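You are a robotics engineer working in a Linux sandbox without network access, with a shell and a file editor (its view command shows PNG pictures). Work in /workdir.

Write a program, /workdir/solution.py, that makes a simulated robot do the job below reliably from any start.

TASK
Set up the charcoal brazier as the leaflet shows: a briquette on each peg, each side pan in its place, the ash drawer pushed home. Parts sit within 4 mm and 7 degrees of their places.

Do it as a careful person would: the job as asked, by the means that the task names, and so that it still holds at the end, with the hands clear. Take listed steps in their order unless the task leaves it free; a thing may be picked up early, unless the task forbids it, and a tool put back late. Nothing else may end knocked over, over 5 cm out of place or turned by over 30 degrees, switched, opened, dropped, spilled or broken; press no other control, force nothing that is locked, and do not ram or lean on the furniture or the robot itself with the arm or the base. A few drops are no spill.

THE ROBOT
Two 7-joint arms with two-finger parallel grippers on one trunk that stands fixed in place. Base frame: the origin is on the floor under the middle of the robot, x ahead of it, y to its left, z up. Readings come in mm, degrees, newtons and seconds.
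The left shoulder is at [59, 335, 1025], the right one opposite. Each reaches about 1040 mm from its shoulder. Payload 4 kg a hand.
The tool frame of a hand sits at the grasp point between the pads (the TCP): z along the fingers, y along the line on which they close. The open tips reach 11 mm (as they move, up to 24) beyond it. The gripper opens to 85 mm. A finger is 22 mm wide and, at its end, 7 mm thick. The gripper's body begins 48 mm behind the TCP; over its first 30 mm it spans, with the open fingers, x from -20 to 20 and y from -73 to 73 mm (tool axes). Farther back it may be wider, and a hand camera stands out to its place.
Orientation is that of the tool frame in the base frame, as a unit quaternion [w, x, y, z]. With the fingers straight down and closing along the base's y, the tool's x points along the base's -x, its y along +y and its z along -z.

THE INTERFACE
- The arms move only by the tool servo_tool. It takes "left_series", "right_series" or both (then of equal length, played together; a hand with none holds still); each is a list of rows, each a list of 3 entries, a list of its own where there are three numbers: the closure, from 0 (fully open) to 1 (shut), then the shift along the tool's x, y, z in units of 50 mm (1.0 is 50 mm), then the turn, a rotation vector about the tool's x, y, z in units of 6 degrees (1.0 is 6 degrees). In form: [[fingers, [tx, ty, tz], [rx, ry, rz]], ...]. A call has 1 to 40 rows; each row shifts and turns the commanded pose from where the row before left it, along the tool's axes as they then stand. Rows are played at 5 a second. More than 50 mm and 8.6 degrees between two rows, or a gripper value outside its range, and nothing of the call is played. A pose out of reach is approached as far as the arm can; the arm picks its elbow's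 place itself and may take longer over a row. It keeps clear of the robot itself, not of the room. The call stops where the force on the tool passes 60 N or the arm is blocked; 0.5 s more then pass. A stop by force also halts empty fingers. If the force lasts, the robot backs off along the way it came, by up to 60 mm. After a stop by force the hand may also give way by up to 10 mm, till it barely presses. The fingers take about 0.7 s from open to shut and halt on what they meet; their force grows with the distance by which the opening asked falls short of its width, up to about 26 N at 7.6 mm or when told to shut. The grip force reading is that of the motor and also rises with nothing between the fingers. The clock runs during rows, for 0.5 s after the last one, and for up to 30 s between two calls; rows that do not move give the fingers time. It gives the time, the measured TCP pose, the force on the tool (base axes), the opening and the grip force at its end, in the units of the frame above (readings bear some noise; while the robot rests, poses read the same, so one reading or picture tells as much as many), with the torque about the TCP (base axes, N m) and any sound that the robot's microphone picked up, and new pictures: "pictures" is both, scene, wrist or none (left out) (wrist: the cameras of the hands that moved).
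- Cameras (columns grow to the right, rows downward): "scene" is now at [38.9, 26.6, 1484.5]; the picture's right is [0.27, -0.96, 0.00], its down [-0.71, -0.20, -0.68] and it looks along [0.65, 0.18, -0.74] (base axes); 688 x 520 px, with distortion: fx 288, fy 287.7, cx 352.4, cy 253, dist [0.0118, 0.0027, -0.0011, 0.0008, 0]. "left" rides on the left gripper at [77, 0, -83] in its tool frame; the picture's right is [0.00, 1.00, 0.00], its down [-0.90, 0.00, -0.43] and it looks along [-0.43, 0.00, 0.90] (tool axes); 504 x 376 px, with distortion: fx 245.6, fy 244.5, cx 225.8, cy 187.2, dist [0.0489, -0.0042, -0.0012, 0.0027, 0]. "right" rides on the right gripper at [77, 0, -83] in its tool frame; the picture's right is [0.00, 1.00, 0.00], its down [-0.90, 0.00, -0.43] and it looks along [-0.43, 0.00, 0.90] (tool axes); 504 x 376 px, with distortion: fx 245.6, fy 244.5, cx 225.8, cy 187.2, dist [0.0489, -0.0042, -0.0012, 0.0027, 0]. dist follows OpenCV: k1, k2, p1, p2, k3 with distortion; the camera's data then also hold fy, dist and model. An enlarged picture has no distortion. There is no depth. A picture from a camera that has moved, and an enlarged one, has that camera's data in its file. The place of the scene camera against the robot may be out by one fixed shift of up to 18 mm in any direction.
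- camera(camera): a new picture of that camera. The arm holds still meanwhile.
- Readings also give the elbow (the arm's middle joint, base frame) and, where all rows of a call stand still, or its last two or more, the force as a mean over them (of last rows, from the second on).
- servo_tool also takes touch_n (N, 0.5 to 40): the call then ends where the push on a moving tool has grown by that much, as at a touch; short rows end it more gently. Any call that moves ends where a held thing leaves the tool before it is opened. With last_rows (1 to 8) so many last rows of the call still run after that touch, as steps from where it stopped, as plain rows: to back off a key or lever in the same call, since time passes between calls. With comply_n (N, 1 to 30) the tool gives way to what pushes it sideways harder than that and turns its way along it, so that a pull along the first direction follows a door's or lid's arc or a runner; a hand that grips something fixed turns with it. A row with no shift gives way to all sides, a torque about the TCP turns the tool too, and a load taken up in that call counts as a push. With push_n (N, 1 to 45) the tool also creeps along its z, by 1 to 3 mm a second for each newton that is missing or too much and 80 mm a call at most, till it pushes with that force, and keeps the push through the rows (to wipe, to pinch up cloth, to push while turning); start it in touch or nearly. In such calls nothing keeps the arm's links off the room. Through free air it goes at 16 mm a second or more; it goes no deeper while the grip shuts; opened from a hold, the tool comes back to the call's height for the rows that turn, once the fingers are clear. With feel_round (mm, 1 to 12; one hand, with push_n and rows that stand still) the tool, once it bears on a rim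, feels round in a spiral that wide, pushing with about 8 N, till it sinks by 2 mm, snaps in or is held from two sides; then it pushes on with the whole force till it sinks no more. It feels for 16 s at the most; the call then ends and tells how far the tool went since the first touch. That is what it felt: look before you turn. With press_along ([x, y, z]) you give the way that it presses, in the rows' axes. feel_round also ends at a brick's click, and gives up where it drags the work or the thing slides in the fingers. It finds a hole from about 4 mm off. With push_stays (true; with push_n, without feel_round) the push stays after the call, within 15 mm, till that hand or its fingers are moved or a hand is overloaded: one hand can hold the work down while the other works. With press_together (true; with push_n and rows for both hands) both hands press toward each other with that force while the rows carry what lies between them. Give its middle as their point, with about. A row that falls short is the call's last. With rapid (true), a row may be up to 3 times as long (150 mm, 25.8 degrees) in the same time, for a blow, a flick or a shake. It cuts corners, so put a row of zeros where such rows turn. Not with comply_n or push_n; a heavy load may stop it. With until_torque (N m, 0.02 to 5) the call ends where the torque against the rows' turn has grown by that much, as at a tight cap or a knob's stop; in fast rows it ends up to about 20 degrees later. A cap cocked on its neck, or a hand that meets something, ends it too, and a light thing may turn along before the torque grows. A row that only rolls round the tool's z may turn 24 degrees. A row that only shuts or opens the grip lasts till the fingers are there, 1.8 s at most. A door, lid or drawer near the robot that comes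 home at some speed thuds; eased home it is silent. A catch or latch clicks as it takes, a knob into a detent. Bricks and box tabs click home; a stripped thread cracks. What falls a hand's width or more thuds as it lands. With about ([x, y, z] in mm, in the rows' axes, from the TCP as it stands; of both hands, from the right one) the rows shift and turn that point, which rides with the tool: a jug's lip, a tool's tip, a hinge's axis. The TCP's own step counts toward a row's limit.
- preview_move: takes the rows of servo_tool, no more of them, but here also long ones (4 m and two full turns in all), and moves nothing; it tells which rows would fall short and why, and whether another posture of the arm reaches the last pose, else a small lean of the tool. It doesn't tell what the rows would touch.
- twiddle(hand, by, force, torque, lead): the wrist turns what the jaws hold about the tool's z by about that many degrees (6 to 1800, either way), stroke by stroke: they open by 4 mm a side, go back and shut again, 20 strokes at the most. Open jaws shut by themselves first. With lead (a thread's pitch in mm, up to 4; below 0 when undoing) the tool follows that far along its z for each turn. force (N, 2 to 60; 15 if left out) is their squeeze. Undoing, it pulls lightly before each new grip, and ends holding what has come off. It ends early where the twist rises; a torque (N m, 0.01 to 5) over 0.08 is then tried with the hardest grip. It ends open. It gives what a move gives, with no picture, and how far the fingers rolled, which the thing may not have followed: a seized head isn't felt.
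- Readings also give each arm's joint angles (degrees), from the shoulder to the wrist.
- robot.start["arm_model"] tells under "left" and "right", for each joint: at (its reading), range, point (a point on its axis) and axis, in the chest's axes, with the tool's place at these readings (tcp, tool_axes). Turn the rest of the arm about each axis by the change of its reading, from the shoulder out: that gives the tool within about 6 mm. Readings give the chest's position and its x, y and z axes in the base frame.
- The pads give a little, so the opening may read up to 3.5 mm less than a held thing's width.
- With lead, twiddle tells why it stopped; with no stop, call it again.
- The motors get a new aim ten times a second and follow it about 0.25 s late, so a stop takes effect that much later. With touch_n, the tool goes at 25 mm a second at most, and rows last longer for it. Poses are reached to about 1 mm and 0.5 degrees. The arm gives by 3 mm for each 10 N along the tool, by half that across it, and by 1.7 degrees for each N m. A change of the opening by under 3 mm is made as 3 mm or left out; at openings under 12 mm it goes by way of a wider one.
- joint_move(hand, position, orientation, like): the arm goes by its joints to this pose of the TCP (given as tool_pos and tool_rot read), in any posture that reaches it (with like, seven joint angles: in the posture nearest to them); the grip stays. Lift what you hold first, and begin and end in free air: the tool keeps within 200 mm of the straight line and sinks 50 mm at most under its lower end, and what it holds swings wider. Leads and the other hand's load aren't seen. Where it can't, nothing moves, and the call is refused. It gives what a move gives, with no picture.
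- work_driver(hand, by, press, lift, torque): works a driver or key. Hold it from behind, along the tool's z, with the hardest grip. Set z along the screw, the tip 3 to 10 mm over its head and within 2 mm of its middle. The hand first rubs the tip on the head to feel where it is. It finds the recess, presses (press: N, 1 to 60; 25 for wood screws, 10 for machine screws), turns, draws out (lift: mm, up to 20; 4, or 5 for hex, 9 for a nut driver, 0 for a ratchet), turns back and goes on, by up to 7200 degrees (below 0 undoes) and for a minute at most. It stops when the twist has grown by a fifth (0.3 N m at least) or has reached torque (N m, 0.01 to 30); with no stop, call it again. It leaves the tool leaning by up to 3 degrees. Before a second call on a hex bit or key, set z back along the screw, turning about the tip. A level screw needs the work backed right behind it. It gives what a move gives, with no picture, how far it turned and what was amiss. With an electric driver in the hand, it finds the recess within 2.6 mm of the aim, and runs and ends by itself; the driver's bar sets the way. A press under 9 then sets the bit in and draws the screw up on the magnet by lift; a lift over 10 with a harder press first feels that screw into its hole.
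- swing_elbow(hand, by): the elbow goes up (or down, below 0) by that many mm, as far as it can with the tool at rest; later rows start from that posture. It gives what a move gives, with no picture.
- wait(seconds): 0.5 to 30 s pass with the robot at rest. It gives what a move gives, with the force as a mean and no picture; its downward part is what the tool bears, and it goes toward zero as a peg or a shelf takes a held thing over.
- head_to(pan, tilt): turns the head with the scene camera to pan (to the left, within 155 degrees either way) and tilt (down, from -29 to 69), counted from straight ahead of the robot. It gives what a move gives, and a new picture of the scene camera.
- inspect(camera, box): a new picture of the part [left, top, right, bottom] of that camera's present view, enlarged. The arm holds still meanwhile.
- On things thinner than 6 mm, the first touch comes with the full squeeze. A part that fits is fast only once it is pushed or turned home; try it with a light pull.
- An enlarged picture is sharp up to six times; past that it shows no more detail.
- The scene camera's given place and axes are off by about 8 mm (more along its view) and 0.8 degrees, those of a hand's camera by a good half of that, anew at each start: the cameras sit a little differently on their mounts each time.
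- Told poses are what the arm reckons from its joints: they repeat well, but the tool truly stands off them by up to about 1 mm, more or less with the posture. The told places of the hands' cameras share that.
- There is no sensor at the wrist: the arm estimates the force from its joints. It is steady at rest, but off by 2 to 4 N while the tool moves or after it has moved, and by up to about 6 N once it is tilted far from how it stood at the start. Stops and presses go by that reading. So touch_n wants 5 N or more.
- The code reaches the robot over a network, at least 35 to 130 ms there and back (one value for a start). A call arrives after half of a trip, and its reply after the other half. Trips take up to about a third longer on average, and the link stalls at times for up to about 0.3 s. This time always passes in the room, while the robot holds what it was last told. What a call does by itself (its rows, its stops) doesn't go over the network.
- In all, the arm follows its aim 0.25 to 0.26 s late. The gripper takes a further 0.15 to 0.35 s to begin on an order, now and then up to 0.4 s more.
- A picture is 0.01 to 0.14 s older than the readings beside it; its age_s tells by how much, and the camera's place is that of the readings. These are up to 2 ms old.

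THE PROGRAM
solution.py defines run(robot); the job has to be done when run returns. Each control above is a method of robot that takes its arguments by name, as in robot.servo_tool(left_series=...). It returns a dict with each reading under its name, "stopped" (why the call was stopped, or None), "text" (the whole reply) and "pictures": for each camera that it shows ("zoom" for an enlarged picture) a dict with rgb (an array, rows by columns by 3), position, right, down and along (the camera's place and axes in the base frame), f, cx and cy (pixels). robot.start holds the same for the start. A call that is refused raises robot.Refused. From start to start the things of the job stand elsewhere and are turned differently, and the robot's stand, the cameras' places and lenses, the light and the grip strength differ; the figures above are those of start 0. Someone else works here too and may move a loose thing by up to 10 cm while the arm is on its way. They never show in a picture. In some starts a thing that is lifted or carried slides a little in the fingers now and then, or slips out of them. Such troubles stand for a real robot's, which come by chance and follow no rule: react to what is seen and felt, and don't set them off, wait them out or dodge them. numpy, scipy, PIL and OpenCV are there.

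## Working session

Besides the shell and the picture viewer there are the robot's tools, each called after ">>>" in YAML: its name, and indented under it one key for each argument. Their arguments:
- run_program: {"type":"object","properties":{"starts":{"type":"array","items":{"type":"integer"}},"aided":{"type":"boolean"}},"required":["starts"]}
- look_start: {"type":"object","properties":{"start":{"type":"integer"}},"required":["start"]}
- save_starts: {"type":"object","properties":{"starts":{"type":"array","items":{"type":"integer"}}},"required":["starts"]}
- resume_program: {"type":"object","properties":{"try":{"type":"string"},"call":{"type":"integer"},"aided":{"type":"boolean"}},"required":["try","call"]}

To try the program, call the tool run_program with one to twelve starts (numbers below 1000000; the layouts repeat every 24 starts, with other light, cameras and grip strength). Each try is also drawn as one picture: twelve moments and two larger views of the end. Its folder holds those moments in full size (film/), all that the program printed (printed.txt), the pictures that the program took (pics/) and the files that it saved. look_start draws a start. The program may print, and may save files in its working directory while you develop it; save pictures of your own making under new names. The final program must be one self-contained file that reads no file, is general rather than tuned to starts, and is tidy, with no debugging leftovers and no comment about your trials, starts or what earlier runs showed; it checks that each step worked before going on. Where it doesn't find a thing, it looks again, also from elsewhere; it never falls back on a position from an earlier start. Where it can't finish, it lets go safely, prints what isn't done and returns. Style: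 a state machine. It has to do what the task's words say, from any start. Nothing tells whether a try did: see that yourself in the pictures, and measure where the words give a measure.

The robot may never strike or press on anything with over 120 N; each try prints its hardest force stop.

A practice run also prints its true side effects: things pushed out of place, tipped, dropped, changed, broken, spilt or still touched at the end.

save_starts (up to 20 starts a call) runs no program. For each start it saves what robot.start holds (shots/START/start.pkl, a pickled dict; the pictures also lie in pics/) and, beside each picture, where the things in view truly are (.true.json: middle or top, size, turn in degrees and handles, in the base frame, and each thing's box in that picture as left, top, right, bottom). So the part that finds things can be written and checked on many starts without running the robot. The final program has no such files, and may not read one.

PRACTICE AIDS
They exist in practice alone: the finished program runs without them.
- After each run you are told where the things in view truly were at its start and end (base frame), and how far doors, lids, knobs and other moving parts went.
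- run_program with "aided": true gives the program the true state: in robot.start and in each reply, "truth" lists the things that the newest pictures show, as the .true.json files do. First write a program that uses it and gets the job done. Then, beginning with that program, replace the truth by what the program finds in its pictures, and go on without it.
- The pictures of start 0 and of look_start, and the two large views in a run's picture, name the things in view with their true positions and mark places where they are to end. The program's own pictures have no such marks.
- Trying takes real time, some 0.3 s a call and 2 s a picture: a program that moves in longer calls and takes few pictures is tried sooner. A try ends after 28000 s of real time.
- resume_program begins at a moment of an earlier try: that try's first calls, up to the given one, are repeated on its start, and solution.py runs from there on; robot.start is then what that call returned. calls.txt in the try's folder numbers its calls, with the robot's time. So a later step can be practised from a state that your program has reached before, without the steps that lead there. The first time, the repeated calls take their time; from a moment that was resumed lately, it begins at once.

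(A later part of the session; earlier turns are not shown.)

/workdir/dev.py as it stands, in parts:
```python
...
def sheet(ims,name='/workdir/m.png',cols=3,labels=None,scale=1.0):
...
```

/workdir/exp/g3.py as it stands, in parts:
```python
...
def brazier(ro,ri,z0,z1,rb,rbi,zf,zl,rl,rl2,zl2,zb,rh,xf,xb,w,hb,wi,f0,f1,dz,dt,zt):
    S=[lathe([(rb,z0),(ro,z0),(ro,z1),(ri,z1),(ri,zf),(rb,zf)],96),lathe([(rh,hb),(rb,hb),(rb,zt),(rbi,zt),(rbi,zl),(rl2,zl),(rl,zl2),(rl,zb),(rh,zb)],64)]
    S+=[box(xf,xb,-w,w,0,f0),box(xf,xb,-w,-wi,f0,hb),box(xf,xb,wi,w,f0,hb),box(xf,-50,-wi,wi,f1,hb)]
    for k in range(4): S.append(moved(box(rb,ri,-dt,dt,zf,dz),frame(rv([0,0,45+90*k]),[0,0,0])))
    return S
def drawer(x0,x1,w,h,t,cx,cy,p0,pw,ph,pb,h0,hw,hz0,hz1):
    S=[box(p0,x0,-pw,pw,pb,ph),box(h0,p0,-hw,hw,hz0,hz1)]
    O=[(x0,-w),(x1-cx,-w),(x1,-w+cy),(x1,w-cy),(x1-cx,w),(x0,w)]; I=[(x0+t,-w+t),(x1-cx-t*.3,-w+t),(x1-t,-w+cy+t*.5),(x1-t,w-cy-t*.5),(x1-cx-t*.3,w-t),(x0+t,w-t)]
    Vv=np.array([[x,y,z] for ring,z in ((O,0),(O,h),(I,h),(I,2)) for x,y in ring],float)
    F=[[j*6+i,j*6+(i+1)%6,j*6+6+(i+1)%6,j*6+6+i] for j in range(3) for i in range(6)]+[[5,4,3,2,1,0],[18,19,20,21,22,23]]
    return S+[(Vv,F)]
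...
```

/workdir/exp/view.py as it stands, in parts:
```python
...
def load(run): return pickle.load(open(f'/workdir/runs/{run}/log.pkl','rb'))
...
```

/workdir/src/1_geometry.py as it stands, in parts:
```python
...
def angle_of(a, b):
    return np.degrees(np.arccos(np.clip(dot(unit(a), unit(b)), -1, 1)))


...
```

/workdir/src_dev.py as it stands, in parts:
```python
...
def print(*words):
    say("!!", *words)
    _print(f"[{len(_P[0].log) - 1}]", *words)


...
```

```bash
cd /workdir && ls runs/029_start215 runs/029_start215/film; ls runs/029_start215/pics | wc -l; ls runs/029_start215/pics | tail -8; cat > verify.py <<'E'
"""stdin: per line  start  brazier(x y yaw) drawer(x y z yaw) corn kimchi garlic chilli plate (x y z yaw each)"""
import sys,numpy as np
for l in sys.stdin:
    if not l.strip(): continue
    v=[float(x) for x in l.split()]; s=int(v[0]); bx,by,b=v[1:4]; P=np.array(v[4:]).reshape(-1,4); out=[]
    for (x,y,z,w),(n,r,a,z0,w0,per) in zip(P,[('drawer',-53.5,0,770,0,360),('corn',93.4,-90,843,0,360),('kimchi',93.4,0,843,90,360),('garlic',93.4,90,843,180,360),('chilli',93.4,180,843,270,360),('plate',0,0,866,0,15)]):
        t=np.radians(b+a); d=np.linalg.norm([x-bx-r*np.cos(t),y-by-r*np.sin(t),z-z0]); e=(w-b-w0+per/2)%per-per/2
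        out.append(f"{n} {d:.1f}/{e:.0f}"+('!!' if d>4 or abs(e)>7 else ''))
    print(s,'  '.join(out))
E
python3 verify.py <<'E'
215 722 165 -87 718 219 770 -87 628 160 843 -86 727 72 843 4 816 169 843 92 719 260 843 -177 722 166 866 -132
216 737 207 -90 736 261 770 -90 642 206 843 -90 737 113 843 1 830 208 843 90 737 301 843 -180 738 207 866 -165
211 408 640 -44 369 678 770 -44 343 572 843 -42 477 576 843 47 472 709 843 136 340 704 843 -134 408 640 866 137
208 676 -444 -133 713 -405 770 -133 608 -379 843 -134 613 -513 843 -42 744 -508 843 48 741 -374 843 137 676 -444 866 -148
221 667 -371 -133 704 -332 770 -133 599 -307 843 -133 603 -441 843 -43 736 -437 843 46 732 -303 843 137 668 -372 866 152
219 650 163 90 650 110 770 90 744 165 843 89 651 258 843 180 557 163 843 -91 650 70 843 0 650 165 866 -45
E
```

```text
runs/029_start215:
calls.txt
film
film.png
pics
printed.txt
solution.py

runs/029_start215/film:
00_0s.png
01_48s.png
02_79s.png
03_148s.png
04_220s.png
05_314s.png
06_391s.png
07_547s.png
08_766s.png
09_1001s.png
10_1114s.png
11_1295s.png
254
664_left.json
664_left.png
667_left.json
667_left.png
678_left.json
678_left.png
681_left.json
681_left.png
215 drawer 1.3/0  corn 0.7/1  kimchi 0.3/1  garlic 1.1/-1  chilli 2.6/0  plate 1.0/0
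216 drawer 1.1/0  corn 1.9/0  kimchi 0.6/1  garlic 1.1/0  chilli 0.6/0  plate 1.0/0
211 drawer 1.0/0  corn 0.8/2  kimchi 2.0/1  garlic 2.0/0  chilli 1.2/0  plate 0.0/1
208 drawer 0.5/0  corn 1.3/-1  kimchi 1.0/1  garlic 0.4/1  chilli 2.1/0  plate 0.0/0
221 drawer 0.5/0  corn 0.4/0  kimchi 1.7/0  garlic 2.4/-1  chilli 1.3/0  plate 1.4/0
219 drawer 0.5/0  corn 2.1/-1  kimchi 1.9/0  garlic 0.4/-1  chilli 0.4/0  plate 2.0/0
```

```bash
cd /workdir && cat > pegs.py <<'E'
"""python3 pegs.py RUN:x:y ... -> m.png: last steep picture of the open bowl, and last steep picture of the brazier"""
from dev import *
ims=[];lab=[]
for a in sys.argv[1:]:
    run,x,y=a.split(':'); c=np.array([float(x),float(y),835]); best={}
    for f in sorted(glob.glob(f'runs/{run}/pics/*.json'),key=lambda f:int(os.path.basename(f).split('_')[0])):
        if 'true' in f or 'scene' in f: continue
        j=json.load(open(f)); d=c-j['position']; R=np.array([j['right'],j['down'],j['along']]); p=R@d
        if p[2]<50 or norm(d)>420 or angle_of(d,-Z)>42: continue
        u,v=p[:2]/p[2]*j['f']+[j['cx'],j['cy']]; r=j['f']*75/p[2]
        if not(r<u<504-r and r*.8<v<300-r*.6): continue
        im=cv2.imread(f[:-5]+'.png')[...,::-1].copy(); m=cv2.getRectSubPix(im,(int(r),int(r)),(float(u),float(v))).reshape(-1,3).astype(float); m=np.median(m,0)
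        k=2.0; best['plate' if m[0]>1.6*m[2] else 'open']=(cv2.resize(cv2.getRectSubPix(im,(int(2*k*r),int(2*k*r)),(float(u),float(v))),(300,300),interpolation=cv2.INTER_CUBIC),os.path.basename(f)[:-5])
    for key in('open','plate'):
        im,n=best.get(key,(np.zeros((300,300,3),'uint8'),'none')); ims.append((255*(im/255.)**.6).astype('uint8')); lab.append(run+' '+n)
sheet(ims,cols=4,labels=lab)
E
python3 pegs.py 029_start215:722:165 029_start216:737:207 029_start211:408:640 029_start208:676:-444 029_start221:667:-371 029_start219:650:163
```

```text
(no output)
```

View /workdir/m.png

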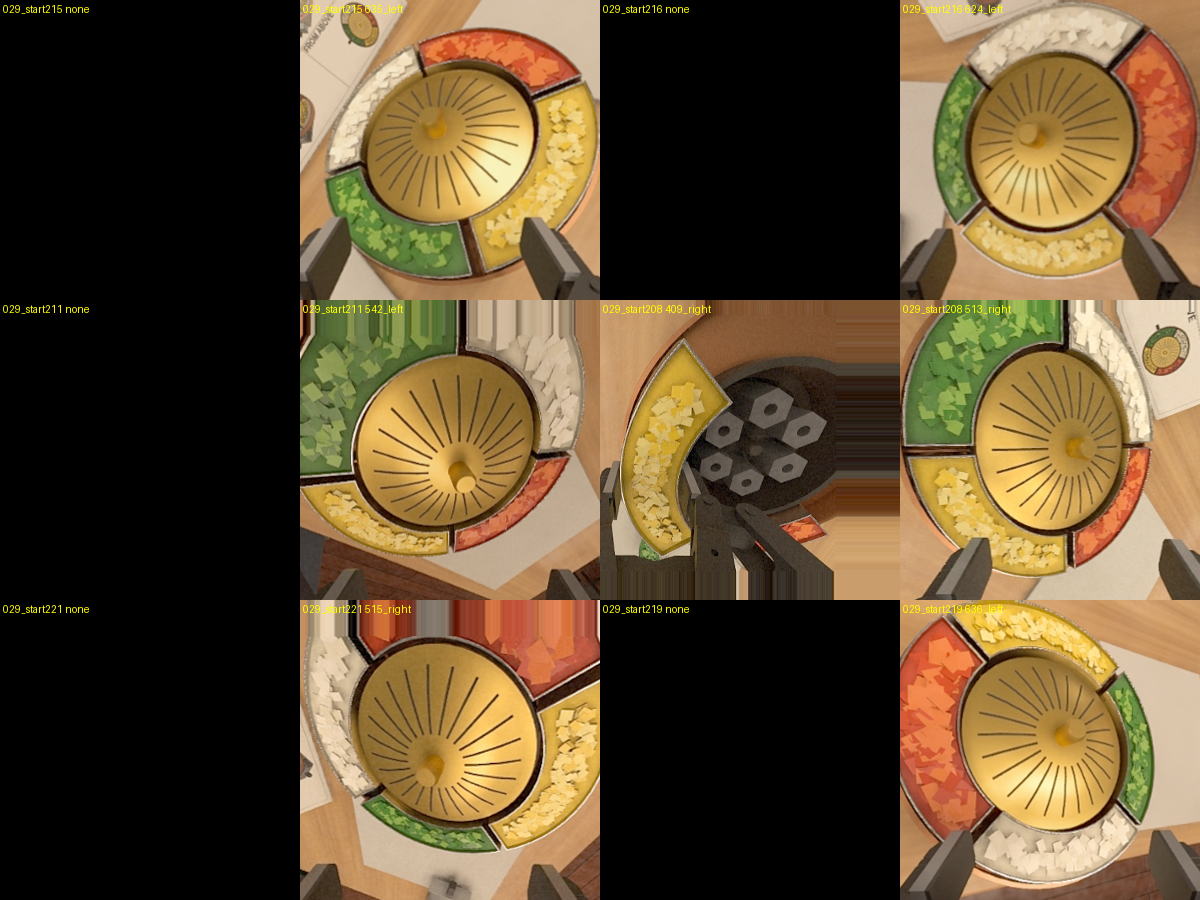

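```bash
cd /workdir && sed -i "s/best\['plate' if m\[0\]>1.6\*m\[2\] else 'open'\]/best['plate' if m[1]>60 else 'open']/; s/for key in('open','plate')/for key in('open',)/; s/cols=4/cols=3/; s/k=2.0/k=1.3/; s/(300,300)/(380,380)/; s/\*\*.6)/**.5)/" pegs.py && python3 pegs.py 029_start215:722:165 029_start216:737:207 029_start211:408:640 029_start208:676:-444 029_start221:667:-371 029_start219:650:163
```

```text
(no output)
```

View /workdir/m.png

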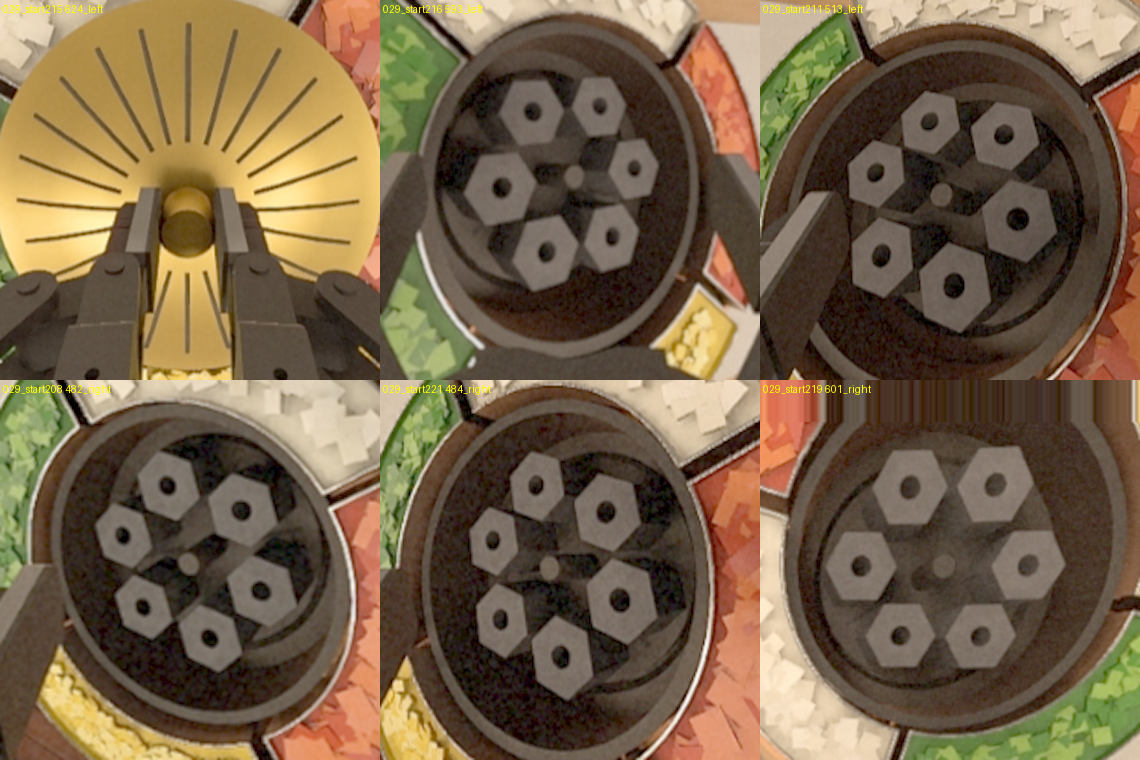

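```bash
cd /workdir && sed -i "s/m=np.median(m,0)/m=np.percentile(m,85,0)/; s/m\[1\]>60/m[1]>85/" pegs.py && python3 pegs.py 029_start215:722:165; cmp solution.py final_v1.py
```

```text
(no output)
```

View /workdir/m.png

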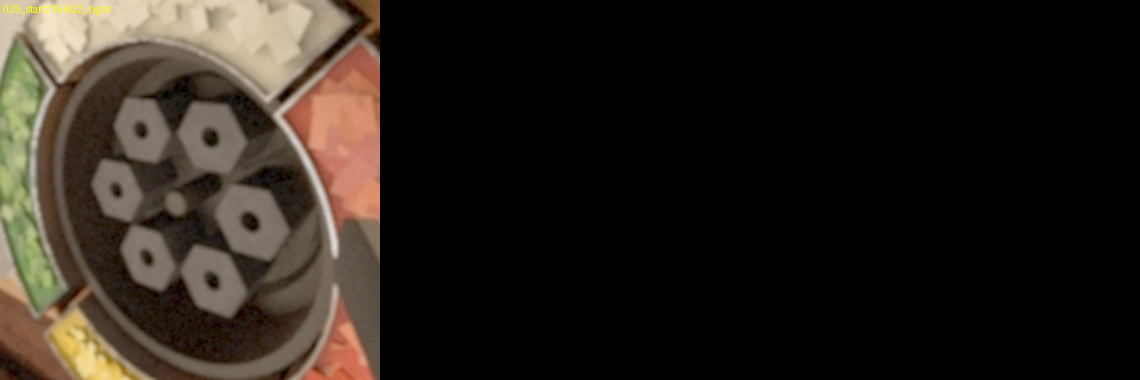

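>>> run_program:
  starts: [313,314,316,319,322,333]

```text
start 313: the program ran to its end; ended at 1124 s after 562 calls; force stops 0; side effects: none; picture: runs/030_start313/film.png
truly, at the start (base frame, mm): charcoal brazier middle [429.0, 662.0, 794.0], turned -46.0 degrees; ash drawer middle [37.0, 856.0, 765.0], turned 131.0 degrees; fire grate middle [256.0, 851.0, 770.0], turned -45.0 degrees; charcoal briquette middle [594.0, 283.0, 766.0], turned -45.0 degrees; charcoal briquette middle [684.0, 251.0, 762.0], turned 40.0 degrees; charcoal briquette middle [672.0, 361.0, 766.0], turned -23.0 degrees; charcoal briquette middle [729.0, 300.0, 763.0], turned -143.0 degrees; charcoal briquette middle [802.0, 444.0, 766.0], turned -98.0 degrees; charcoal briquette middle [899.0, 546.0, 758.0], turned 113.0 degrees; corn side pan middle [622.0, 495.0, 766.0], turned -45.0 degrees; kimchi side pan middle [512.0, 385.0, 766.0], turned -45.0 degrees; garlic side pan middle [718.0, 593.0, 766.0], turned 129.0 degrees; chilli side pan middle [567.0, 440.0, 766.0], turned -45.0 degrees; domed grill plate middle [203.0, 1005.0, 772.0], turned -45.0 degrees; pan board middle [638.0, 434.0, 744.0], turned -45.0 degrees
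truly, at the end (base frame, mm): charcoal brazier middle [429.0, 662.0, 794.0], turned -46.0 degrees; ash drawer middle [392.0, 702.0, 770.0], turned -46.0 degrees; corn side pan middle [362.0, 597.0, 843.0], turned -46.0 degrees; kimchi side pan middle [495.0, 595.0, 843.0], turned 44.0 degrees; garlic side pan middle [496.0, 727.0, 843.0], turned 134.0 degrees; chilli side pan middle [364.0, 729.0, 843.0], turned -136.0 degrees; domed grill plate middle [429.0, 663.0, 866.0], turned -91.0 degrees; grate board middle [189.0, 902.0, 744.0], turned -45.0 degrees
briquette 1: it slipped out of the fingers
The brazier is set up.

start 314: the program ran to its end; ended at 1125 s after 536 calls; force stops 0; side effects: none; picture: runs/030_start314/film.png
truly, at the start (base frame, mm): charcoal brazier middle [437.0, 582.0, 794.0], turned 44.0 degrees; ash drawer middle [116.0, 731.0, 765.0], turned -45.0 degrees; charcoal briquette middle [577.0, 195.0, 766.0], turned 157.0 degrees; charcoal briquette middle [648.0, 173.0, 766.0], turned -94.0 degrees; charcoal briquette middle [708.0, 289.0, 766.0], turned -47.0 degrees; charcoal briquette middle [767.0, 264.0, 762.0], turned 39.0 degrees; charcoal briquette middle [822.0, 375.0, 766.0], turned -152.0 degrees; charcoal briquette middle [914.0, 452.0, 758.0], turned 132.0 degrees; corn side pan middle [622.0, 424.0, 766.0], turned -45.0 degrees; kimchi side pan middle [512.0, 314.0, 766.0], turned -45.0 degrees; garlic side pan middle [678.0, 480.0, 766.0], turned -45.0 degrees; chilli side pan middle [567.0, 369.0, 766.0], turned -45.0 degrees; domed grill plate middle [159.0, 950.0, 771.0], turned -52.0 degrees; pan board middle [639.0, 363.0, 744.0], turned -45.0 degrees; charcoal brazier leaflet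 middle [677.0, 878.0, 873.0], turned -40.0 degrees
truly, at the end (base frame, mm): charcoal brazier middle [437.0, 582.0, 794.0], turned 44.0 degrees; ash drawer middle [399.0, 545.0, 770.0], turned 44.0 degrees; corn side pan middle [503.0, 515.0, 843.0], turned 45.0 degrees; kimchi side pan middle [505.0, 647.0, 843.0], turned 135.0 degrees; garlic side pan middle [373.0, 648.0, 843.0], turned -136.0 degrees; chilli side pan middle [371.0, 516.0, 843.0], turned -46.0 degrees; domed grill plate middle [438.0, 582.0, 866.0], turned -16.0 degrees; grate board middle [222.0, 787.0, 744.0], turned -45.0 degrees
briquette 4: it has moved
briquette 4: not where it was
ash drawer: it caught on the way in
ash drawer: it caught on the way in
The brazier is set up.

start 316: the program ran to its end; ended at 1341 s after 639 calls; force stops 0; side effects: none; picture: runs/030_start316/film.png
truly, at the start (base frame, mm): charcoal brazier middle [691.0, 157.0, 794.0], turned -93.0 degrees; ash drawer middle [560.0, 586.0, 765.0], turned 89.0 degrees; fire grate middle [719.0, 408.0, 770.0], turned -86.0 degrees; charcoal briquette middle [570.0, -220.0, 766.0], turned -90.0 degrees; charcoal briquette middle [588.0, -280.0, 766.0], turned -27.0 degrees; charcoal briquette middle [680.0, -220.0, 766.0], turned -68.0 degrees; charcoal briquette middle [711.0, -302.0, 763.0], turned -75.0 degrees; charcoal briquette middle [924.0, -43.0, 758.0], turned -73.0 degrees; charcoal briquette middle [890.0, -299.0, 758.0], turned -127.0 degrees; corn side pan middle [740.0, -90.0, 766.0], turned -90.0 degrees; kimchi side pan middle [584.0, -90.0, 766.0], turned -90.0 degrees; garlic side pan middle [923.0, -143.0, 763.0], turned 177.0 degrees; chilli side pan middle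 [662.0, -90.0, 766.0], turned -90.0 degrees; domed grill plate middle [866.0, 612.0, 772.0], turned -105.0 degrees; pan board middle [708.0, -145.0, 744.0], turned -90.0 degrees
truly, at the end (base frame, mm): charcoal brazier middle [691.0, 157.0, 794.0], turned -93.0 degrees; ash drawer middle [693.0, 211.0, 770.0], turned -93.0 degrees; corn side pan middle [597.0, 163.0, 843.0], turned -94.0 degrees; kimchi side pan middle [686.0, 65.0, 843.0], turned -3.0 degrees; garlic side pan middle [784.0, 153.0, 843.0], turned 87.0 degrees; chilli side pan middle [694.0, 251.0, 843.0], turned 178.0 degrees; domed grill plate middle [690.0, 158.0, 866.0], turned -168.0 degrees
garlic pan: the arm does not get to it
garlic pan: it caught on the way in
garlic pan: it caught on the way in
The brazier is set up.

start 319: the program ran to its end; ended at 1190 s after 582 calls; force stops 0; side effects: none; picture: runs/030_start319/film.png
truly, at the start (base frame, mm): charcoal brazier middle [637.0, -414.0, 794.0], turned -138.0 degrees; ash drawer middle [732.0, -107.0, 765.0], turned 44.0 degrees; fire grate middle [817.0, -235.0, 770.0], turned 77.0 degrees; charcoal briquette middle [237.0, -565.0, 766.0], turned 45.0 degrees; charcoal briquette middle [255.0, -629.0, 766.0], turned -124.0 degrees; charcoal briquette middle [174.0, -603.0, 763.0], turned 63.0 degrees; charcoal briquette middle [332.0, -644.0, 766.0], turned -137.0 degrees; charcoal briquette middle [359.0, -723.0, 766.0], turned -132.0 degrees; charcoal briquette middle [559.0, -798.0, 758.0], turned -157.0 degrees; corn side pan middle [460.0, -587.0, 766.0], turned -135.0 degrees; kimchi side pan middle [350.0, -477.0, 766.0], turned -135.0 degrees; garlic side pan middle [515.0, -642.0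, 766.0], turned -135.0 degrees; chilli side pan middle [405.0, -532.0, 766.0], turned -135.0 degrees; domed grill plate middle [1002.0, -110.0, 771.0], turned 50.0 degrees; pan board middle [398.0, -603.0, 744.0], turned -135.0 degrees; charcoal brazier leaflet middle [849.0, -673.0, 873.0], turned -139.0 degrees
truly, at the end (base frame, mm): charcoal brazier middle [637.0, -414.0, 794.0], turned -138.0 degrees; ash drawer middle [677.0, -379.0, 770.0], turned -138.0 degrees; charcoal briquette middle [629.0, -375.0, 822.0], turned -168.0 degrees; charcoal briquette middle [606.0, -443.0, 822.0], turned 11.0 degrees; charcoal briquette middle [597.0, -402.0, 822.0], turned 12.0 degrees; charcoal briquette middle [645.0, -454.0, 822.0], turned -108.0 degrees; charcoal briquette middle [665.0, -387.0, 822.0], turned 12.0 degrees; corn side pan middle [573.0, -346.0, 843.0], turned -138.0 degrees; kimchi side pan middle [568.0, -477.0, 843.0], turned -47.0 degrees; garlic side pan middle [699.0, -485.0, 843.0], turned 42.0 degrees; chilli side pan middle [705.0, -353.0, 843.0], turned 132.0 degrees; domed grill plate middle [636.0, -413.0, 866.0], turned -33.0 degrees
corn pan: it slipped out of the fingers
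ash drawer: it slipped out of the fingers
The brazier is set up.

start 322: the program ran to its end; ended at 1068 s after 526 calls; force stops 0; side effects: none; picture: runs/030_start322/film.png
truly, at the start (base frame, mm): charcoal brazier middle [636.0, -402.0, 794.0], turned -138.0 degrees; ash drawer middle [849.0, 18.0, 765.0], turned -145.0 degrees; fire grate middle [826.0, -226.0, 770.0], turned -129.0 degrees; charcoal briquette middle [160.0, -597.0, 762.0], turned 7.0 degrees; charcoal briquette middle [254.0, -560.0, 766.0], turned -105.0 degrees; charcoal briquette middle [312.0, -642.0, 766.0], turned -118.0 degrees; charcoal briquette middle [313.0, -713.0, 766.0], turned -107.0 degrees; charcoal briquette middle [382.0, -726.0, 766.0], turned -96.0 degrees; charcoal briquette middle [462.0, -881.0, 758.0], turned 159.0 degrees; corn side pan middle [451.0, -605.0, 766.0], turned -140.0 degrees; kimchi side pan middle [352.0, -485.0, 766.0], turned -140.0 degrees; garlic side pan middle [500.0, -665.0, 766.0], turned -140.0 degrees; chilli side pan middle [401.0, -545.0, 766.0], turned -140.0 degrees; domed grill plate middle [973.0, -157.0, 772.0], turned -129.0 degrees; pan board middle [388.0, -615.0, 744.0], turned -140.0 degrees
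truly, at the end (base frame, mm): charcoal brazier middle [636.0, -402.0, 794.0], turned -138.0 degrees; ash drawer middle [675.0, -365.0, 770.0], turned -138.0 degrees; corn side pan middle [574.0, -331.0, 843.0], turned -137.0 degrees; kimchi side pan middle [568.0, -466.0, 843.0], turned -47.0 degrees; garlic side pan middle [699.0, -471.0, 843.0], turned 43.0 degrees; chilli side pan middle [705.0, -338.0, 843.0], turned 133.0 degrees; domed grill plate middle [636.0, -402.0, 866.0], turned 117.0 degrees
garlic pan: it caught on the way in
garlic pan: it caught on the way in
garlic pan: it caught on the way in
The brazier is set up.

start 333: the program ran to its end; ended at 1212 s after 575 calls; force stops 0; side effects: none; picture: runs/030_start333/film.png
truly, at the start (base frame, mm): charcoal brazier middle [655.0, -425.0, 794.0], turned -137.0 degrees; ash drawer middle [823.0, -99.0, 765.0], turned -133.0 degrees; fire grate middle [835.0, -272.0, 770.0], turned -133.0 degrees; charcoal briquette middle [283.0, -594.0, 766.0], turned -135.0 degrees; charcoal briquette middle [357.0, -682.0, 766.0], turned 173.0 degrees; charcoal briquette middle [210.0, -607.0, 762.0], turned 74.0 degrees; charcoal briquette middle [337.0, -760.0, 764.0], turned -50.0 degrees; charcoal briquette middle [536.0, -925.0, 758.0], turned 81.0 degrees; charcoal briquette middle [382.0, -808.0, 763.0], turned -57.0 degrees; corn side pan middle [495.0, -622.0, 766.0], turned -135.0 degrees; kimchi side pan middle [385.0, -512.0, 766.0], turned -135.0 degrees; garlic side pan middle [588.0, -743.0, 764.0], turned -149.0 degrees; chilli side pan middle [440.0, -567.0, 766.0], turned -135.0 degrees; domed grill plate middle [1040.0, -188.0, 772.0], turned 115.0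 degrees; pan board middle [434.0, -638.0, 744.0], turned -135.0 degrees
truly, at the end (base frame, mm): charcoal brazier middle [655.0, -425.0, 794.0], turned -137.0 degrees; ash drawer middle [695.0, -389.0, 770.0], turned -137.0 degrees; corn side pan middle [592.0, -358.0, 843.0], turned -138.0 degrees; kimchi side pan middle [587.0, -488.0, 843.0], turned -47.0 degrees; garlic side pan middle [719.0, -494.0, 843.0], turned 43.0 degrees; chilli side pan middle [724.0, -361.0, 843.0], turned 133.0 degrees; domed grill plate middle [654.0, -426.0, 866.0], turned -3.0 degrees
chilli pan: it caught on the way in
grill plate: it slipped out of the fingers
The brazier is set up.
```

```bash
cd /workdir && cmp solution.py final_v1.py && python3 verify.py <<'E'
313 429 662 -46 392 702 770 -46 362 597 843 -46 495 595 843 44 496 727 843 134 364 729 843 -136 429 663 866 -91
314 437 582 44 399 545 770 44 503 515 843 45 505 647 843 135 373 648 843 -136 371 516 843 -46 438 582 866 -16
316 691 157 -93 693 211 770 -93 597 163 843 -94 686 65 843 -3 784 153 843 87 694 251 843 178 690 158 866 -168
319 637 -414 -138 677 -379 770 -138 573 -346 843 -138 568 -477 843 -47 699 -485 843 42 705 -353 843 132 636 -413 866 -33
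322 636 -402 -138 675 -365 770 -138 574 -331 843 -137 568 -466 843 -47 699 -471 843 43 705 -338 843 133 636 -402 866 117
333 655 -425 -137 695 -389 770 -137 592 -358 843 -138 587 -488 843 -47 719 -494 843 43 724 -361 843 133 654 -426 866 -3
E
python3 pegs.py 030_start313:429:662 030_start314:437:582 030_start316:691:157 030_start319:637:-414 030_start322:636:-402 030_start333:655:-425; cat verify.py; cat pegs.py
```

```text
313 drawer 1.5/0  corn 0.2/0  kimchi 1.1/0  garlic 0.2/0  chilli 0.2/0  plate 1.0/0
314 drawer 0.5/0  corn 1.1/1  kimchi 0.8/1  garlic 1.5/0  chilli 1.6/0  plate 1.0/0
316 drawer 1.0/0  corn 1.3/-1  kimchi 1.3/0  garlic 0.9/0  chilli 2.0/1  plate 1.4/0
319 drawer 0.8/0  corn 2.1/0  kimchi 0.6/1  garlic 1.7/0  chilli 2.1/0  plate 1.4/0
322 drawer 1.4/0  corn 1.7/1  kimchi 2.1/1  garlic 0.6/1  chilli 1.6/1  plate 0.0/0
333 drawer 1.0/0  corn 1.5/-1  kimchi 0.8/0  garlic 0.8/0  chilli 0.8/0  plate 1.4/-1
"""stdin: per line  start  brazier(x y yaw) drawer(x y z yaw) corn kimchi garlic chilli plate (x y z yaw each)"""
import sys,numpy as np
for l in sys.stdin:
    if not l.strip(): continue
    v=[float(x) for x in l.split()]; s=int(v[0]); bx,by,b=v[1:4]; P=np.array(v[4:]).reshape(-1,4); out=[]
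    for (x,y,z,w),(n,r,a,z0,w0,per) in zip(P,[('drawer',-53.5,0,770,0,360),('corn',93.4,-90,843,0,360),('kimchi',93.4,0,843,90,360),('garlic',93.4,90,843,180,360),('chilli',93.4,180,843,270,360),('plate',0,0,866,0,15)]):
        t=np.radians(b+a); d=np.linalg.norm([x-bx-r*np.cos(t),y-by-r*np.sin(t),z-z0]); e=(w-b-w0+per/2)%per-per/2
        out.append(f"{n} {d:.1f}/{e:.0f}"+('!!' if d>4 or abs(e)>7 else ''))
    print(s,'  '.join(out))
"""python3 pegs.py RUN:x:y ... -> m.png: last steep picture of the open bowl, and last steep picture of the brazier"""
from dev import *
ims=[];lab=[]
for a in sys.argv[1:]:
    run,x,y=a.split(':'); c=np.array([float(x),float(y),835]); best={}
    for f in sorted(glob.glob(f'runs/{run}/pics/*.json'),key=lambda f:int(os.path.basename(f).split('_')[0])):
        if 'true' in f or 'scene' in f: continue
        j=json.load(open(f)); d=c-j['position']; R=np.array([j['right'],j['down'],j['along']]); p=R@d
        if p[2]<50 or norm(d)>420 or angle_of(d,-Z)>42: continue
        u,v=p[:2]/p[2]*j['f']+[j['cx'],j['cy']]; r=j['f']*75/p[2]
        if not(r<u<504-r and r*.8<v<300-r*.6): continue
        im=cv2.imread(f[:-5]+'.png')[...,::-1].copy(); m=cv2.getRectSubPix(im,(int(r),int(r)),(float(u),float(v))).reshape(-1,3).astype(float); m=np.percentile(m,85,0)
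        k=1.3; best['plate' if m[1]>85 else 'open']=(cv2.resize(cv2.getRectSubPix(im,(int(2*k*r),int(2*k*r)),(float(u),float(v))),(380,380),interpolation=cv2.INTER_CUBIC),os.path.basename(f)[:-5])
    for key in('open',):
        im,n=best.get(key,(np.zeros((300,300,3),'uint8'),'none')); ims.append((255*(im/255.)**.5).astype('uint8')); lab.append(run+' '+n)
sheet(ims,cols=3,labels=lab)
```

View /workdir/m.png

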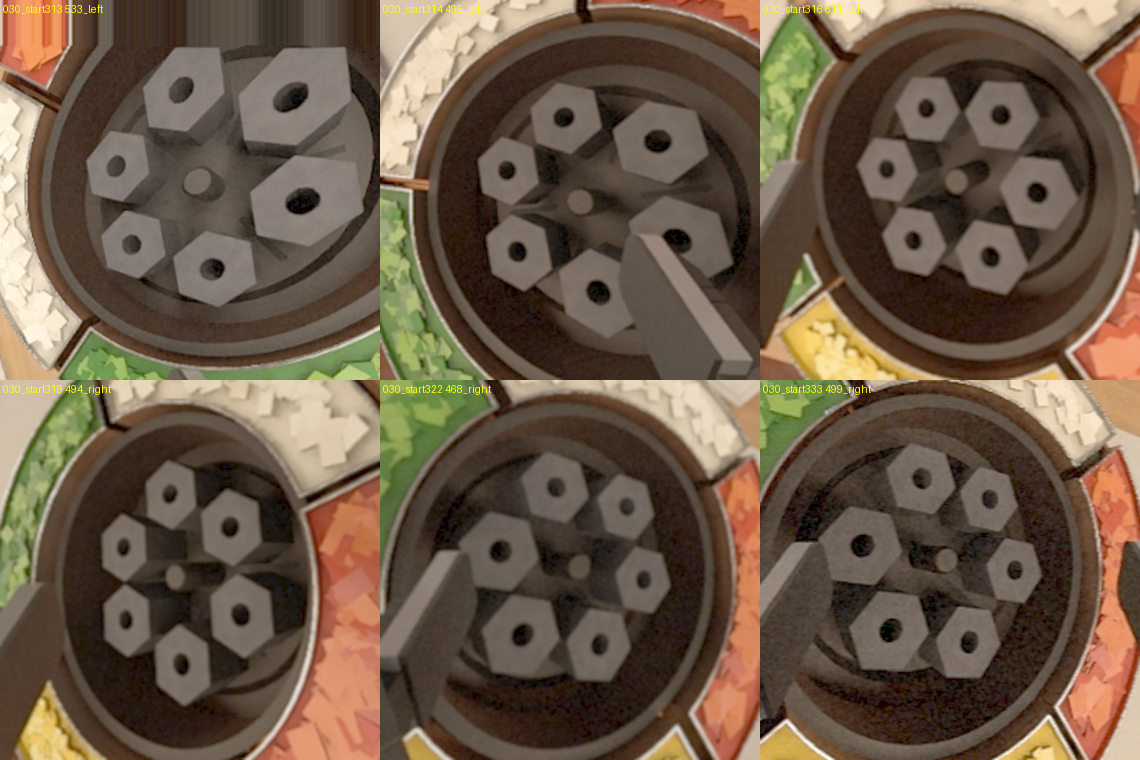

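>>> run_program:
  starts: [414,416,417,419,420,421]

```text
start 414: the program ran to its end; ended at 1622 s after 755 calls; force stops 0; side effects: none; picture: runs/031_start414/film.png
truly, at the start (base frame, mm): charcoal brazier middle [718.0, 160.0, 794.0], turned -90.0 degrees; ash drawer middle [577.0, 521.0, 765.0], turned -91.0 degrees; fire grate middle [702.0, 401.0, 770.0], turned -91.0 degrees; charcoal briquette middle [536.0, -290.0, 763.0], turned 58.0 degrees; charcoal briquette middle [625.0, -265.0, 766.0], turned -79.0 degrees; charcoal briquette middle [699.0, -233.0, 766.0], turned -108.0 degrees; charcoal briquette middle [690.0, -306.0, 762.0], turned -22.0 degrees; charcoal briquette middle [872.0, -34.0, 766.0], turned 91.0 degrees; charcoal briquette middle [922.0, -301.0, 758.0], turned -54.0 degrees; corn side pan middle [740.0, -90.0, 766.0], turned -90.0 degrees; kimchi side pan middle [584.0, -90.0, 766.0], turned -90.0 degrees; garlic side pan middle [885.0, -120.0, 765.0], turned 11.0 degrees; chilli side pan middle [662.0, -90.0, 766.0], turned -90.0 degrees; domed grill plate middle [783.0, 614.0, 772.0], turned 61.0 degrees; pan board middle [708.0, -145.0, 744.0], turned -90.0 degrees
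truly, at the end (base frame, mm): charcoal brazier middle [718.0, 160.0, 794.0], turned -90.0 degrees; ash drawer middle [719.0, 214.0, 770.0], turned -90.0 degrees; corn side pan middle [625.0, 160.0, 843.0], turned -91.0 degrees; kimchi side pan middle [719.0, 66.0, 843.0], turned 1.0 degrees; garlic side pan middle [811.0, 160.0, 843.0], turned 91.0 degrees; chilli side pan middle [719.0, 254.0, 843.0], turned 179.0 degrees; domed grill plate middle [720.0, 158.0, 866.0], turned 0.0 degrees
briquette 6: it slipped out of the fingers
corn pan: it slipped out of the fingers
ash drawer: it slipped out of the fingers
The brazier is set up.

start 416: the program ran to its end; ended at 2143 s after 947 calls; force stops 0; side effects: none; picture: runs/031_start416/film.png
truly, at the start (base frame, mm): charcoal brazier middle [677.0, 164.0, 794.0], turned -86.0 degrees; ash drawer middle [593.0, 500.0, 765.0], turned -90.0 degrees; fire grate middle [720.0, 382.0, 770.0], turned -90.0 degrees; charcoal briquette middle [570.0, -220.0, 766.0], turned -90.0 degrees; charcoal briquette middle [542.0, -303.0, 763.0], turned 158.0 degrees; charcoal briquette middle [617.0, -267.0, 766.0], turned 0.0 degrees; charcoal briquette middle [738.0, -250.0, 766.0], turned -154.0 degrees; charcoal briquette middle [915.0, -15.0, 758.0], turned -134.0 degrees; charcoal briquette middle [935.0, -313.0, 758.0], turned -152.0 degrees; corn side pan middle [740.0, -90.0, 766.0], turned -90.0 degrees; kimchi side pan middle [584.0, -90.0, 766.0], turned -90.0 degrees; garlic side pan middle [929.0, -200.0, 763.0], turned -17.0 degrees; chilli side pan middle [662.0, -90.0, 766.0], turned -90.0 degrees; domed grill plate middle [810.0, 627.0, 771.0], turned 123.0 degrees
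truly, at the end (base frame, mm): charcoal brazier middle [677.0, 164.0, 794.0], turned -86.0 degrees; ash drawer middle [674.0, 217.0, 770.0], turned -86.0 degrees; corn side pan middle [584.0, 159.0, 843.0], turned -87.0 degrees; kimchi side pan middle [685.0, 70.0, 843.0], turned 3.0 degrees; garlic side pan middle [771.0, 171.0, 843.0], turned 95.0 degrees; chilli side pan middle [672.0, 257.0, 843.0], turned -177.0 degrees; domed grill plate middle [677.0, 163.0, 866.0], turned 34.0 degrees
fire grate: it slipped out of the fingers
fire grate: it slipped out of the fingers
briquette 5: it slipped out of the fingers
briquette 3: it slipped out of the fingers
kimchi pan: it slipped out of the fingers
garlic pan: it slipped out of the fingers
garlic pan: not where it was
The brazier is set up.

start 417: the program ran to its end; ended at 963 s after 484 calls; force stops 0; side effects: none; picture: runs/031_start417/film.png
truly, at the start (base frame, mm): charcoal brazier middle [371.0, 736.0, 794.0], turned -44.0 degrees; ash drawer middle [24.0, 937.0, 765.0], turned -56.0 degrees; fire grate middle [195.0, 909.0, 770.0], turned -56.0 degrees; charcoal briquette middle [534.0, 319.0, 766.0], turned -58.0 degrees; charcoal briquette middle [558.0, 382.0, 766.0], turned 39.0 degrees; charcoal briquette middle [601.0, 432.0, 766.0], turned -23.0 degrees; charcoal briquette middle [692.0, 407.0, 763.0], turned 164.0 degrees; charcoal briquette middle [792.0, 633.0, 758.0], turned 159.0 degrees; charcoal briquette middle [711.0, 706.0, 758.0], turned -54.0 degrees; corn side pan middle [551.0, 566.0, 766.0], turned -45.0 degrees; kimchi side pan middle [441.0, 456.0, 766.0], turned -45.0 degrees; garlic side pan middle [607.0, 621.0, 766.0], turned -45.0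 degrees; chilli side pan middle [496.0, 511.0, 766.0], turned -45.0 degrees; pan board middle [568.0, 504.0, 744.0], turned -45.0 degrees
truly, at the end (base frame, mm): charcoal brazier middle [371.0, 736.0, 794.0], turned -44.0 degrees; ash drawer middle [332.0, 773.0, 770.0], turned -44.0 degrees; corn side pan middle [307.0, 667.0, 843.0], turned -43.0 degrees; kimchi side pan middle [440.0, 672.0, 843.0], turned 47.0 degrees; garlic side pan middle [435.0, 804.0, 843.0], turned 136.0 degrees; chilli side pan middle [304.0, 801.0, 843.0], turned -133.0 degrees; domed grill plate middle [371.0, 736.0, 866.0], turned -104.0 degrees
ash drawer: it caught on the way in
ash drawer: it caught on the way in
The brazier is set up.

start 419: the program ran to its end; ended at 1326 s after 651 calls; force stops 0; side effects: none; picture: runs/031_start419/film.png
truly, at the start (base frame, mm): charcoal brazier middle [715.0, 160.0, 794.0], turned -95.0 degrees; ash drawer middle [564.0, 489.0, 765.0], turned -101.0 degrees; fire grate middle [721.0, 411.0, 770.0], turned -88.0 degrees; charcoal briquette middle [559.0, -253.0, 766.0], turned -160.0 degrees; charcoal briquette middle [637.0, -280.0, 766.0], turned -76.0 degrees; charcoal briquette middle [660.0, -228.0, 766.0], turned -92.0 degrees; charcoal briquette middle [716.0, -278.0, 766.0], turned 93.0 degrees; charcoal briquette middle [791.0, -243.0, 766.0], turned 135.0 degrees; charcoal briquette middle [805.0, -308.0, 763.0], turned 18.0 degrees; corn side pan middle [743.0, -100.0, 766.0], turned -87.0 degrees; kimchi side pan middle [587.0, -108.0, 766.0], turned -87.0 degrees; garlic side pan middle [821.0, -96.0, 766.0], turned -87.0 degrees; chilli side pan middle [665.0, -104.0, 766.0],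 turned -87.0 degrees; domed grill plate middle [786.0, 602.0, 772.0], turned -176.0 degrees; pan board middle [714.0, -156.0, 744.0], turned -87.0 degrees
truly, at the end (base frame, mm): charcoal brazier middle [715.0, 160.0, 794.0], turned -95.0 degrees; ash drawer middle [720.0, 213.0, 770.0], turned -95.0 degrees; corn side pan middle [621.0, 168.0, 843.0], turned -96.0 degrees; kimchi side pan middle [708.0, 67.0, 843.0], turned -5.0 degrees; garlic side pan middle [808.0, 153.0, 843.0], turned 85.0 degrees; chilli side pan middle [724.0, 253.0, 843.0], turned 175.0 degrees; domed grill plate middle [716.0, 160.0, 866.0], turned 116.0 degrees
briquette 5: it caught on the way in
briquette 1: it slipped out of the fingers
briquette 1: the brazier has been measured anew
briquette 1: it caught on the way in
chilli pan: it caught on the way in
chilli pan: it caught on the way in
The brazier is set up.

start 420: the program ran to its end; ended at 981 s after 487 calls; force stops 0; side effects: none; picture: runs/031_start420/film.png
truly, at the start (base frame, mm): charcoal brazier middle [663.0, -439.0, 794.0], turned -135.0 degrees; ash drawer middle [832.0, -88.0, 765.0], turned -140.0 degrees; fire grate middle [822.0, -261.0, 770.0], turned -140.0 degrees; charcoal briquette middle [270.0, -705.0, 762.0], turned 158.0 degrees; charcoal briquette middle [361.0, -672.0, 766.0], turned -113.0 degrees; charcoal briquette middle [368.0, -742.0, 766.0], turned -102.0 degrees; charcoal briquette middle [439.0, -749.0, 766.0], turned -91.0 degrees; charcoal briquette middle [603.0, -834.0, 758.0], turned -84.0 degrees; corn side pan middle [495.0, -622.0, 766.0], turned -135.0 degrees; kimchi side pan middle [385.0, -512.0, 766.0], turned -135.0 degrees;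 garlic side pan middle [550.0, -677.0, 766.0], turned -135.0 degrees; chilli side pan middle [440.0, -567.0, 766.0], turned -135.0 degrees; domed grill plate middle [980.0, -223.0, 772.0], turned -140.0 degrees; pan board middle [434.0, -638.0, 744.0], turned -135.0 degrees
truly, at the end (base frame, mm): charcoal brazier middle [663.0, -439.0, 794.0], turned -135.0 degrees; ash drawer middle [700.0, -400.0, 770.0], turned -135.0 degrees; charcoal briquette middle [625.0, -429.0, 822.0], turned -45.0 degrees; charcoal briquette middle [636.0, -468.0, 822.0], turned -45.0 degrees; charcoal briquette middle [704.0, -450.0, 822.0], turned -165.0 degrees; charcoal briquette middle [653.0, -399.0, 822.0], turned -165.0 degrees; charcoal briquette middle [694.0, -408.0, 822.0], turned 76.0 degrees; charcoal briquette middle [675.0, -477.0, 822.0], turned -164.0 degrees; corn side pan middle [596.0, -373.0, 843.0], turned -136.0 degrees; kimchi side pan middle [597.0, -506.0, 843.0], turned -45.0 degrees; garlic side pan middle [729.0, -505.0, 843.0], turned 45.0 degrees; chilli side pan middle [729.0, -371.0, 843.0], turned 136.0 degrees; domed grill plate middle [663.0, -438.0, 866.0], turned 150.0 degrees
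ash drawer: it caught on the way in
ash drawer: it caught on the way in
The brazier is set up.

start 421: the program ran to its end; ended at 1016 s after 517 calls; force stops 0; side effects: none; picture: runs/031_start421/film.png
truly, at the start (base frame, mm): charcoal brazier middle [414.0, 703.0, 794.0], turned -45.0 degrees; ash drawer middle [22.0, 891.0, 765.0], turned -51.0 degrees; fire grate middle [195.0, 879.0, 770.0], turned -51.0 degrees; charcoal briquette middle [552.0, 314.0, 766.0], turned -48.0 degrees; charcoal briquette middle [600.0, 251.0, 764.0], turned 161.0 degrees; charcoal briquette middle [616.0, 386.0, 766.0], turned -62.0 degrees; charcoal briquette middle [705.0, 390.0, 766.0], turned -15.0 degrees; charcoal briquette middle [716.0, 461.0, 766.0], turned -4.0 degrees; charcoal briquette middle [833.0, 590.0, 758.0], turned -80.0 degrees; corn side pan middle [592.0, 524.0, 766.0], turned -48.0 degrees; kimchi side pan middle [476.0, 420.0, 766.0], turned -48.0 degrees; garlic side pan middle [651.0, 576.0, 766.0], turned -48.0 degrees; chilli side pan middle [534.0, 472.0, 766.0], turned -48.0 degrees; domed grill plate middle [105.0, 1045.0, 772.0], turned -143.0 degrees; pan board middle [605.0, 462.0, 744.0], turned -48.0 degrees
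truly, at the end (base frame, mm): charcoal brazier middle [414.0, 703.0, 794.0], turned -45.0 degrees; ash drawer middle [377.0, 742.0, 770.0], turned -45.0 degrees; corn side pan middle [348.0, 637.0, 843.0], turned -45.0 degrees; kimchi side pan middle [481.0, 636.0, 843.0], turned 45.0 degrees; garlic side pan middle [481.0, 769.0, 843.0], turned 133.0 degrees; chilli side pan middle [348.0, 771.0, 843.0], turned -136.0 degrees; domed grill plate middle [414.0, 704.0, 866.0], turned 165.0 degrees; grate board middle [134.0, 936.0, 744.0], turned -51.0 degrees
briquette 3: it slipped out of the fingers
ash drawer: it caught on the way in
ash drawer: it caught on the way in
ash drawer: it caught on the way in
The brazier is set up.
```

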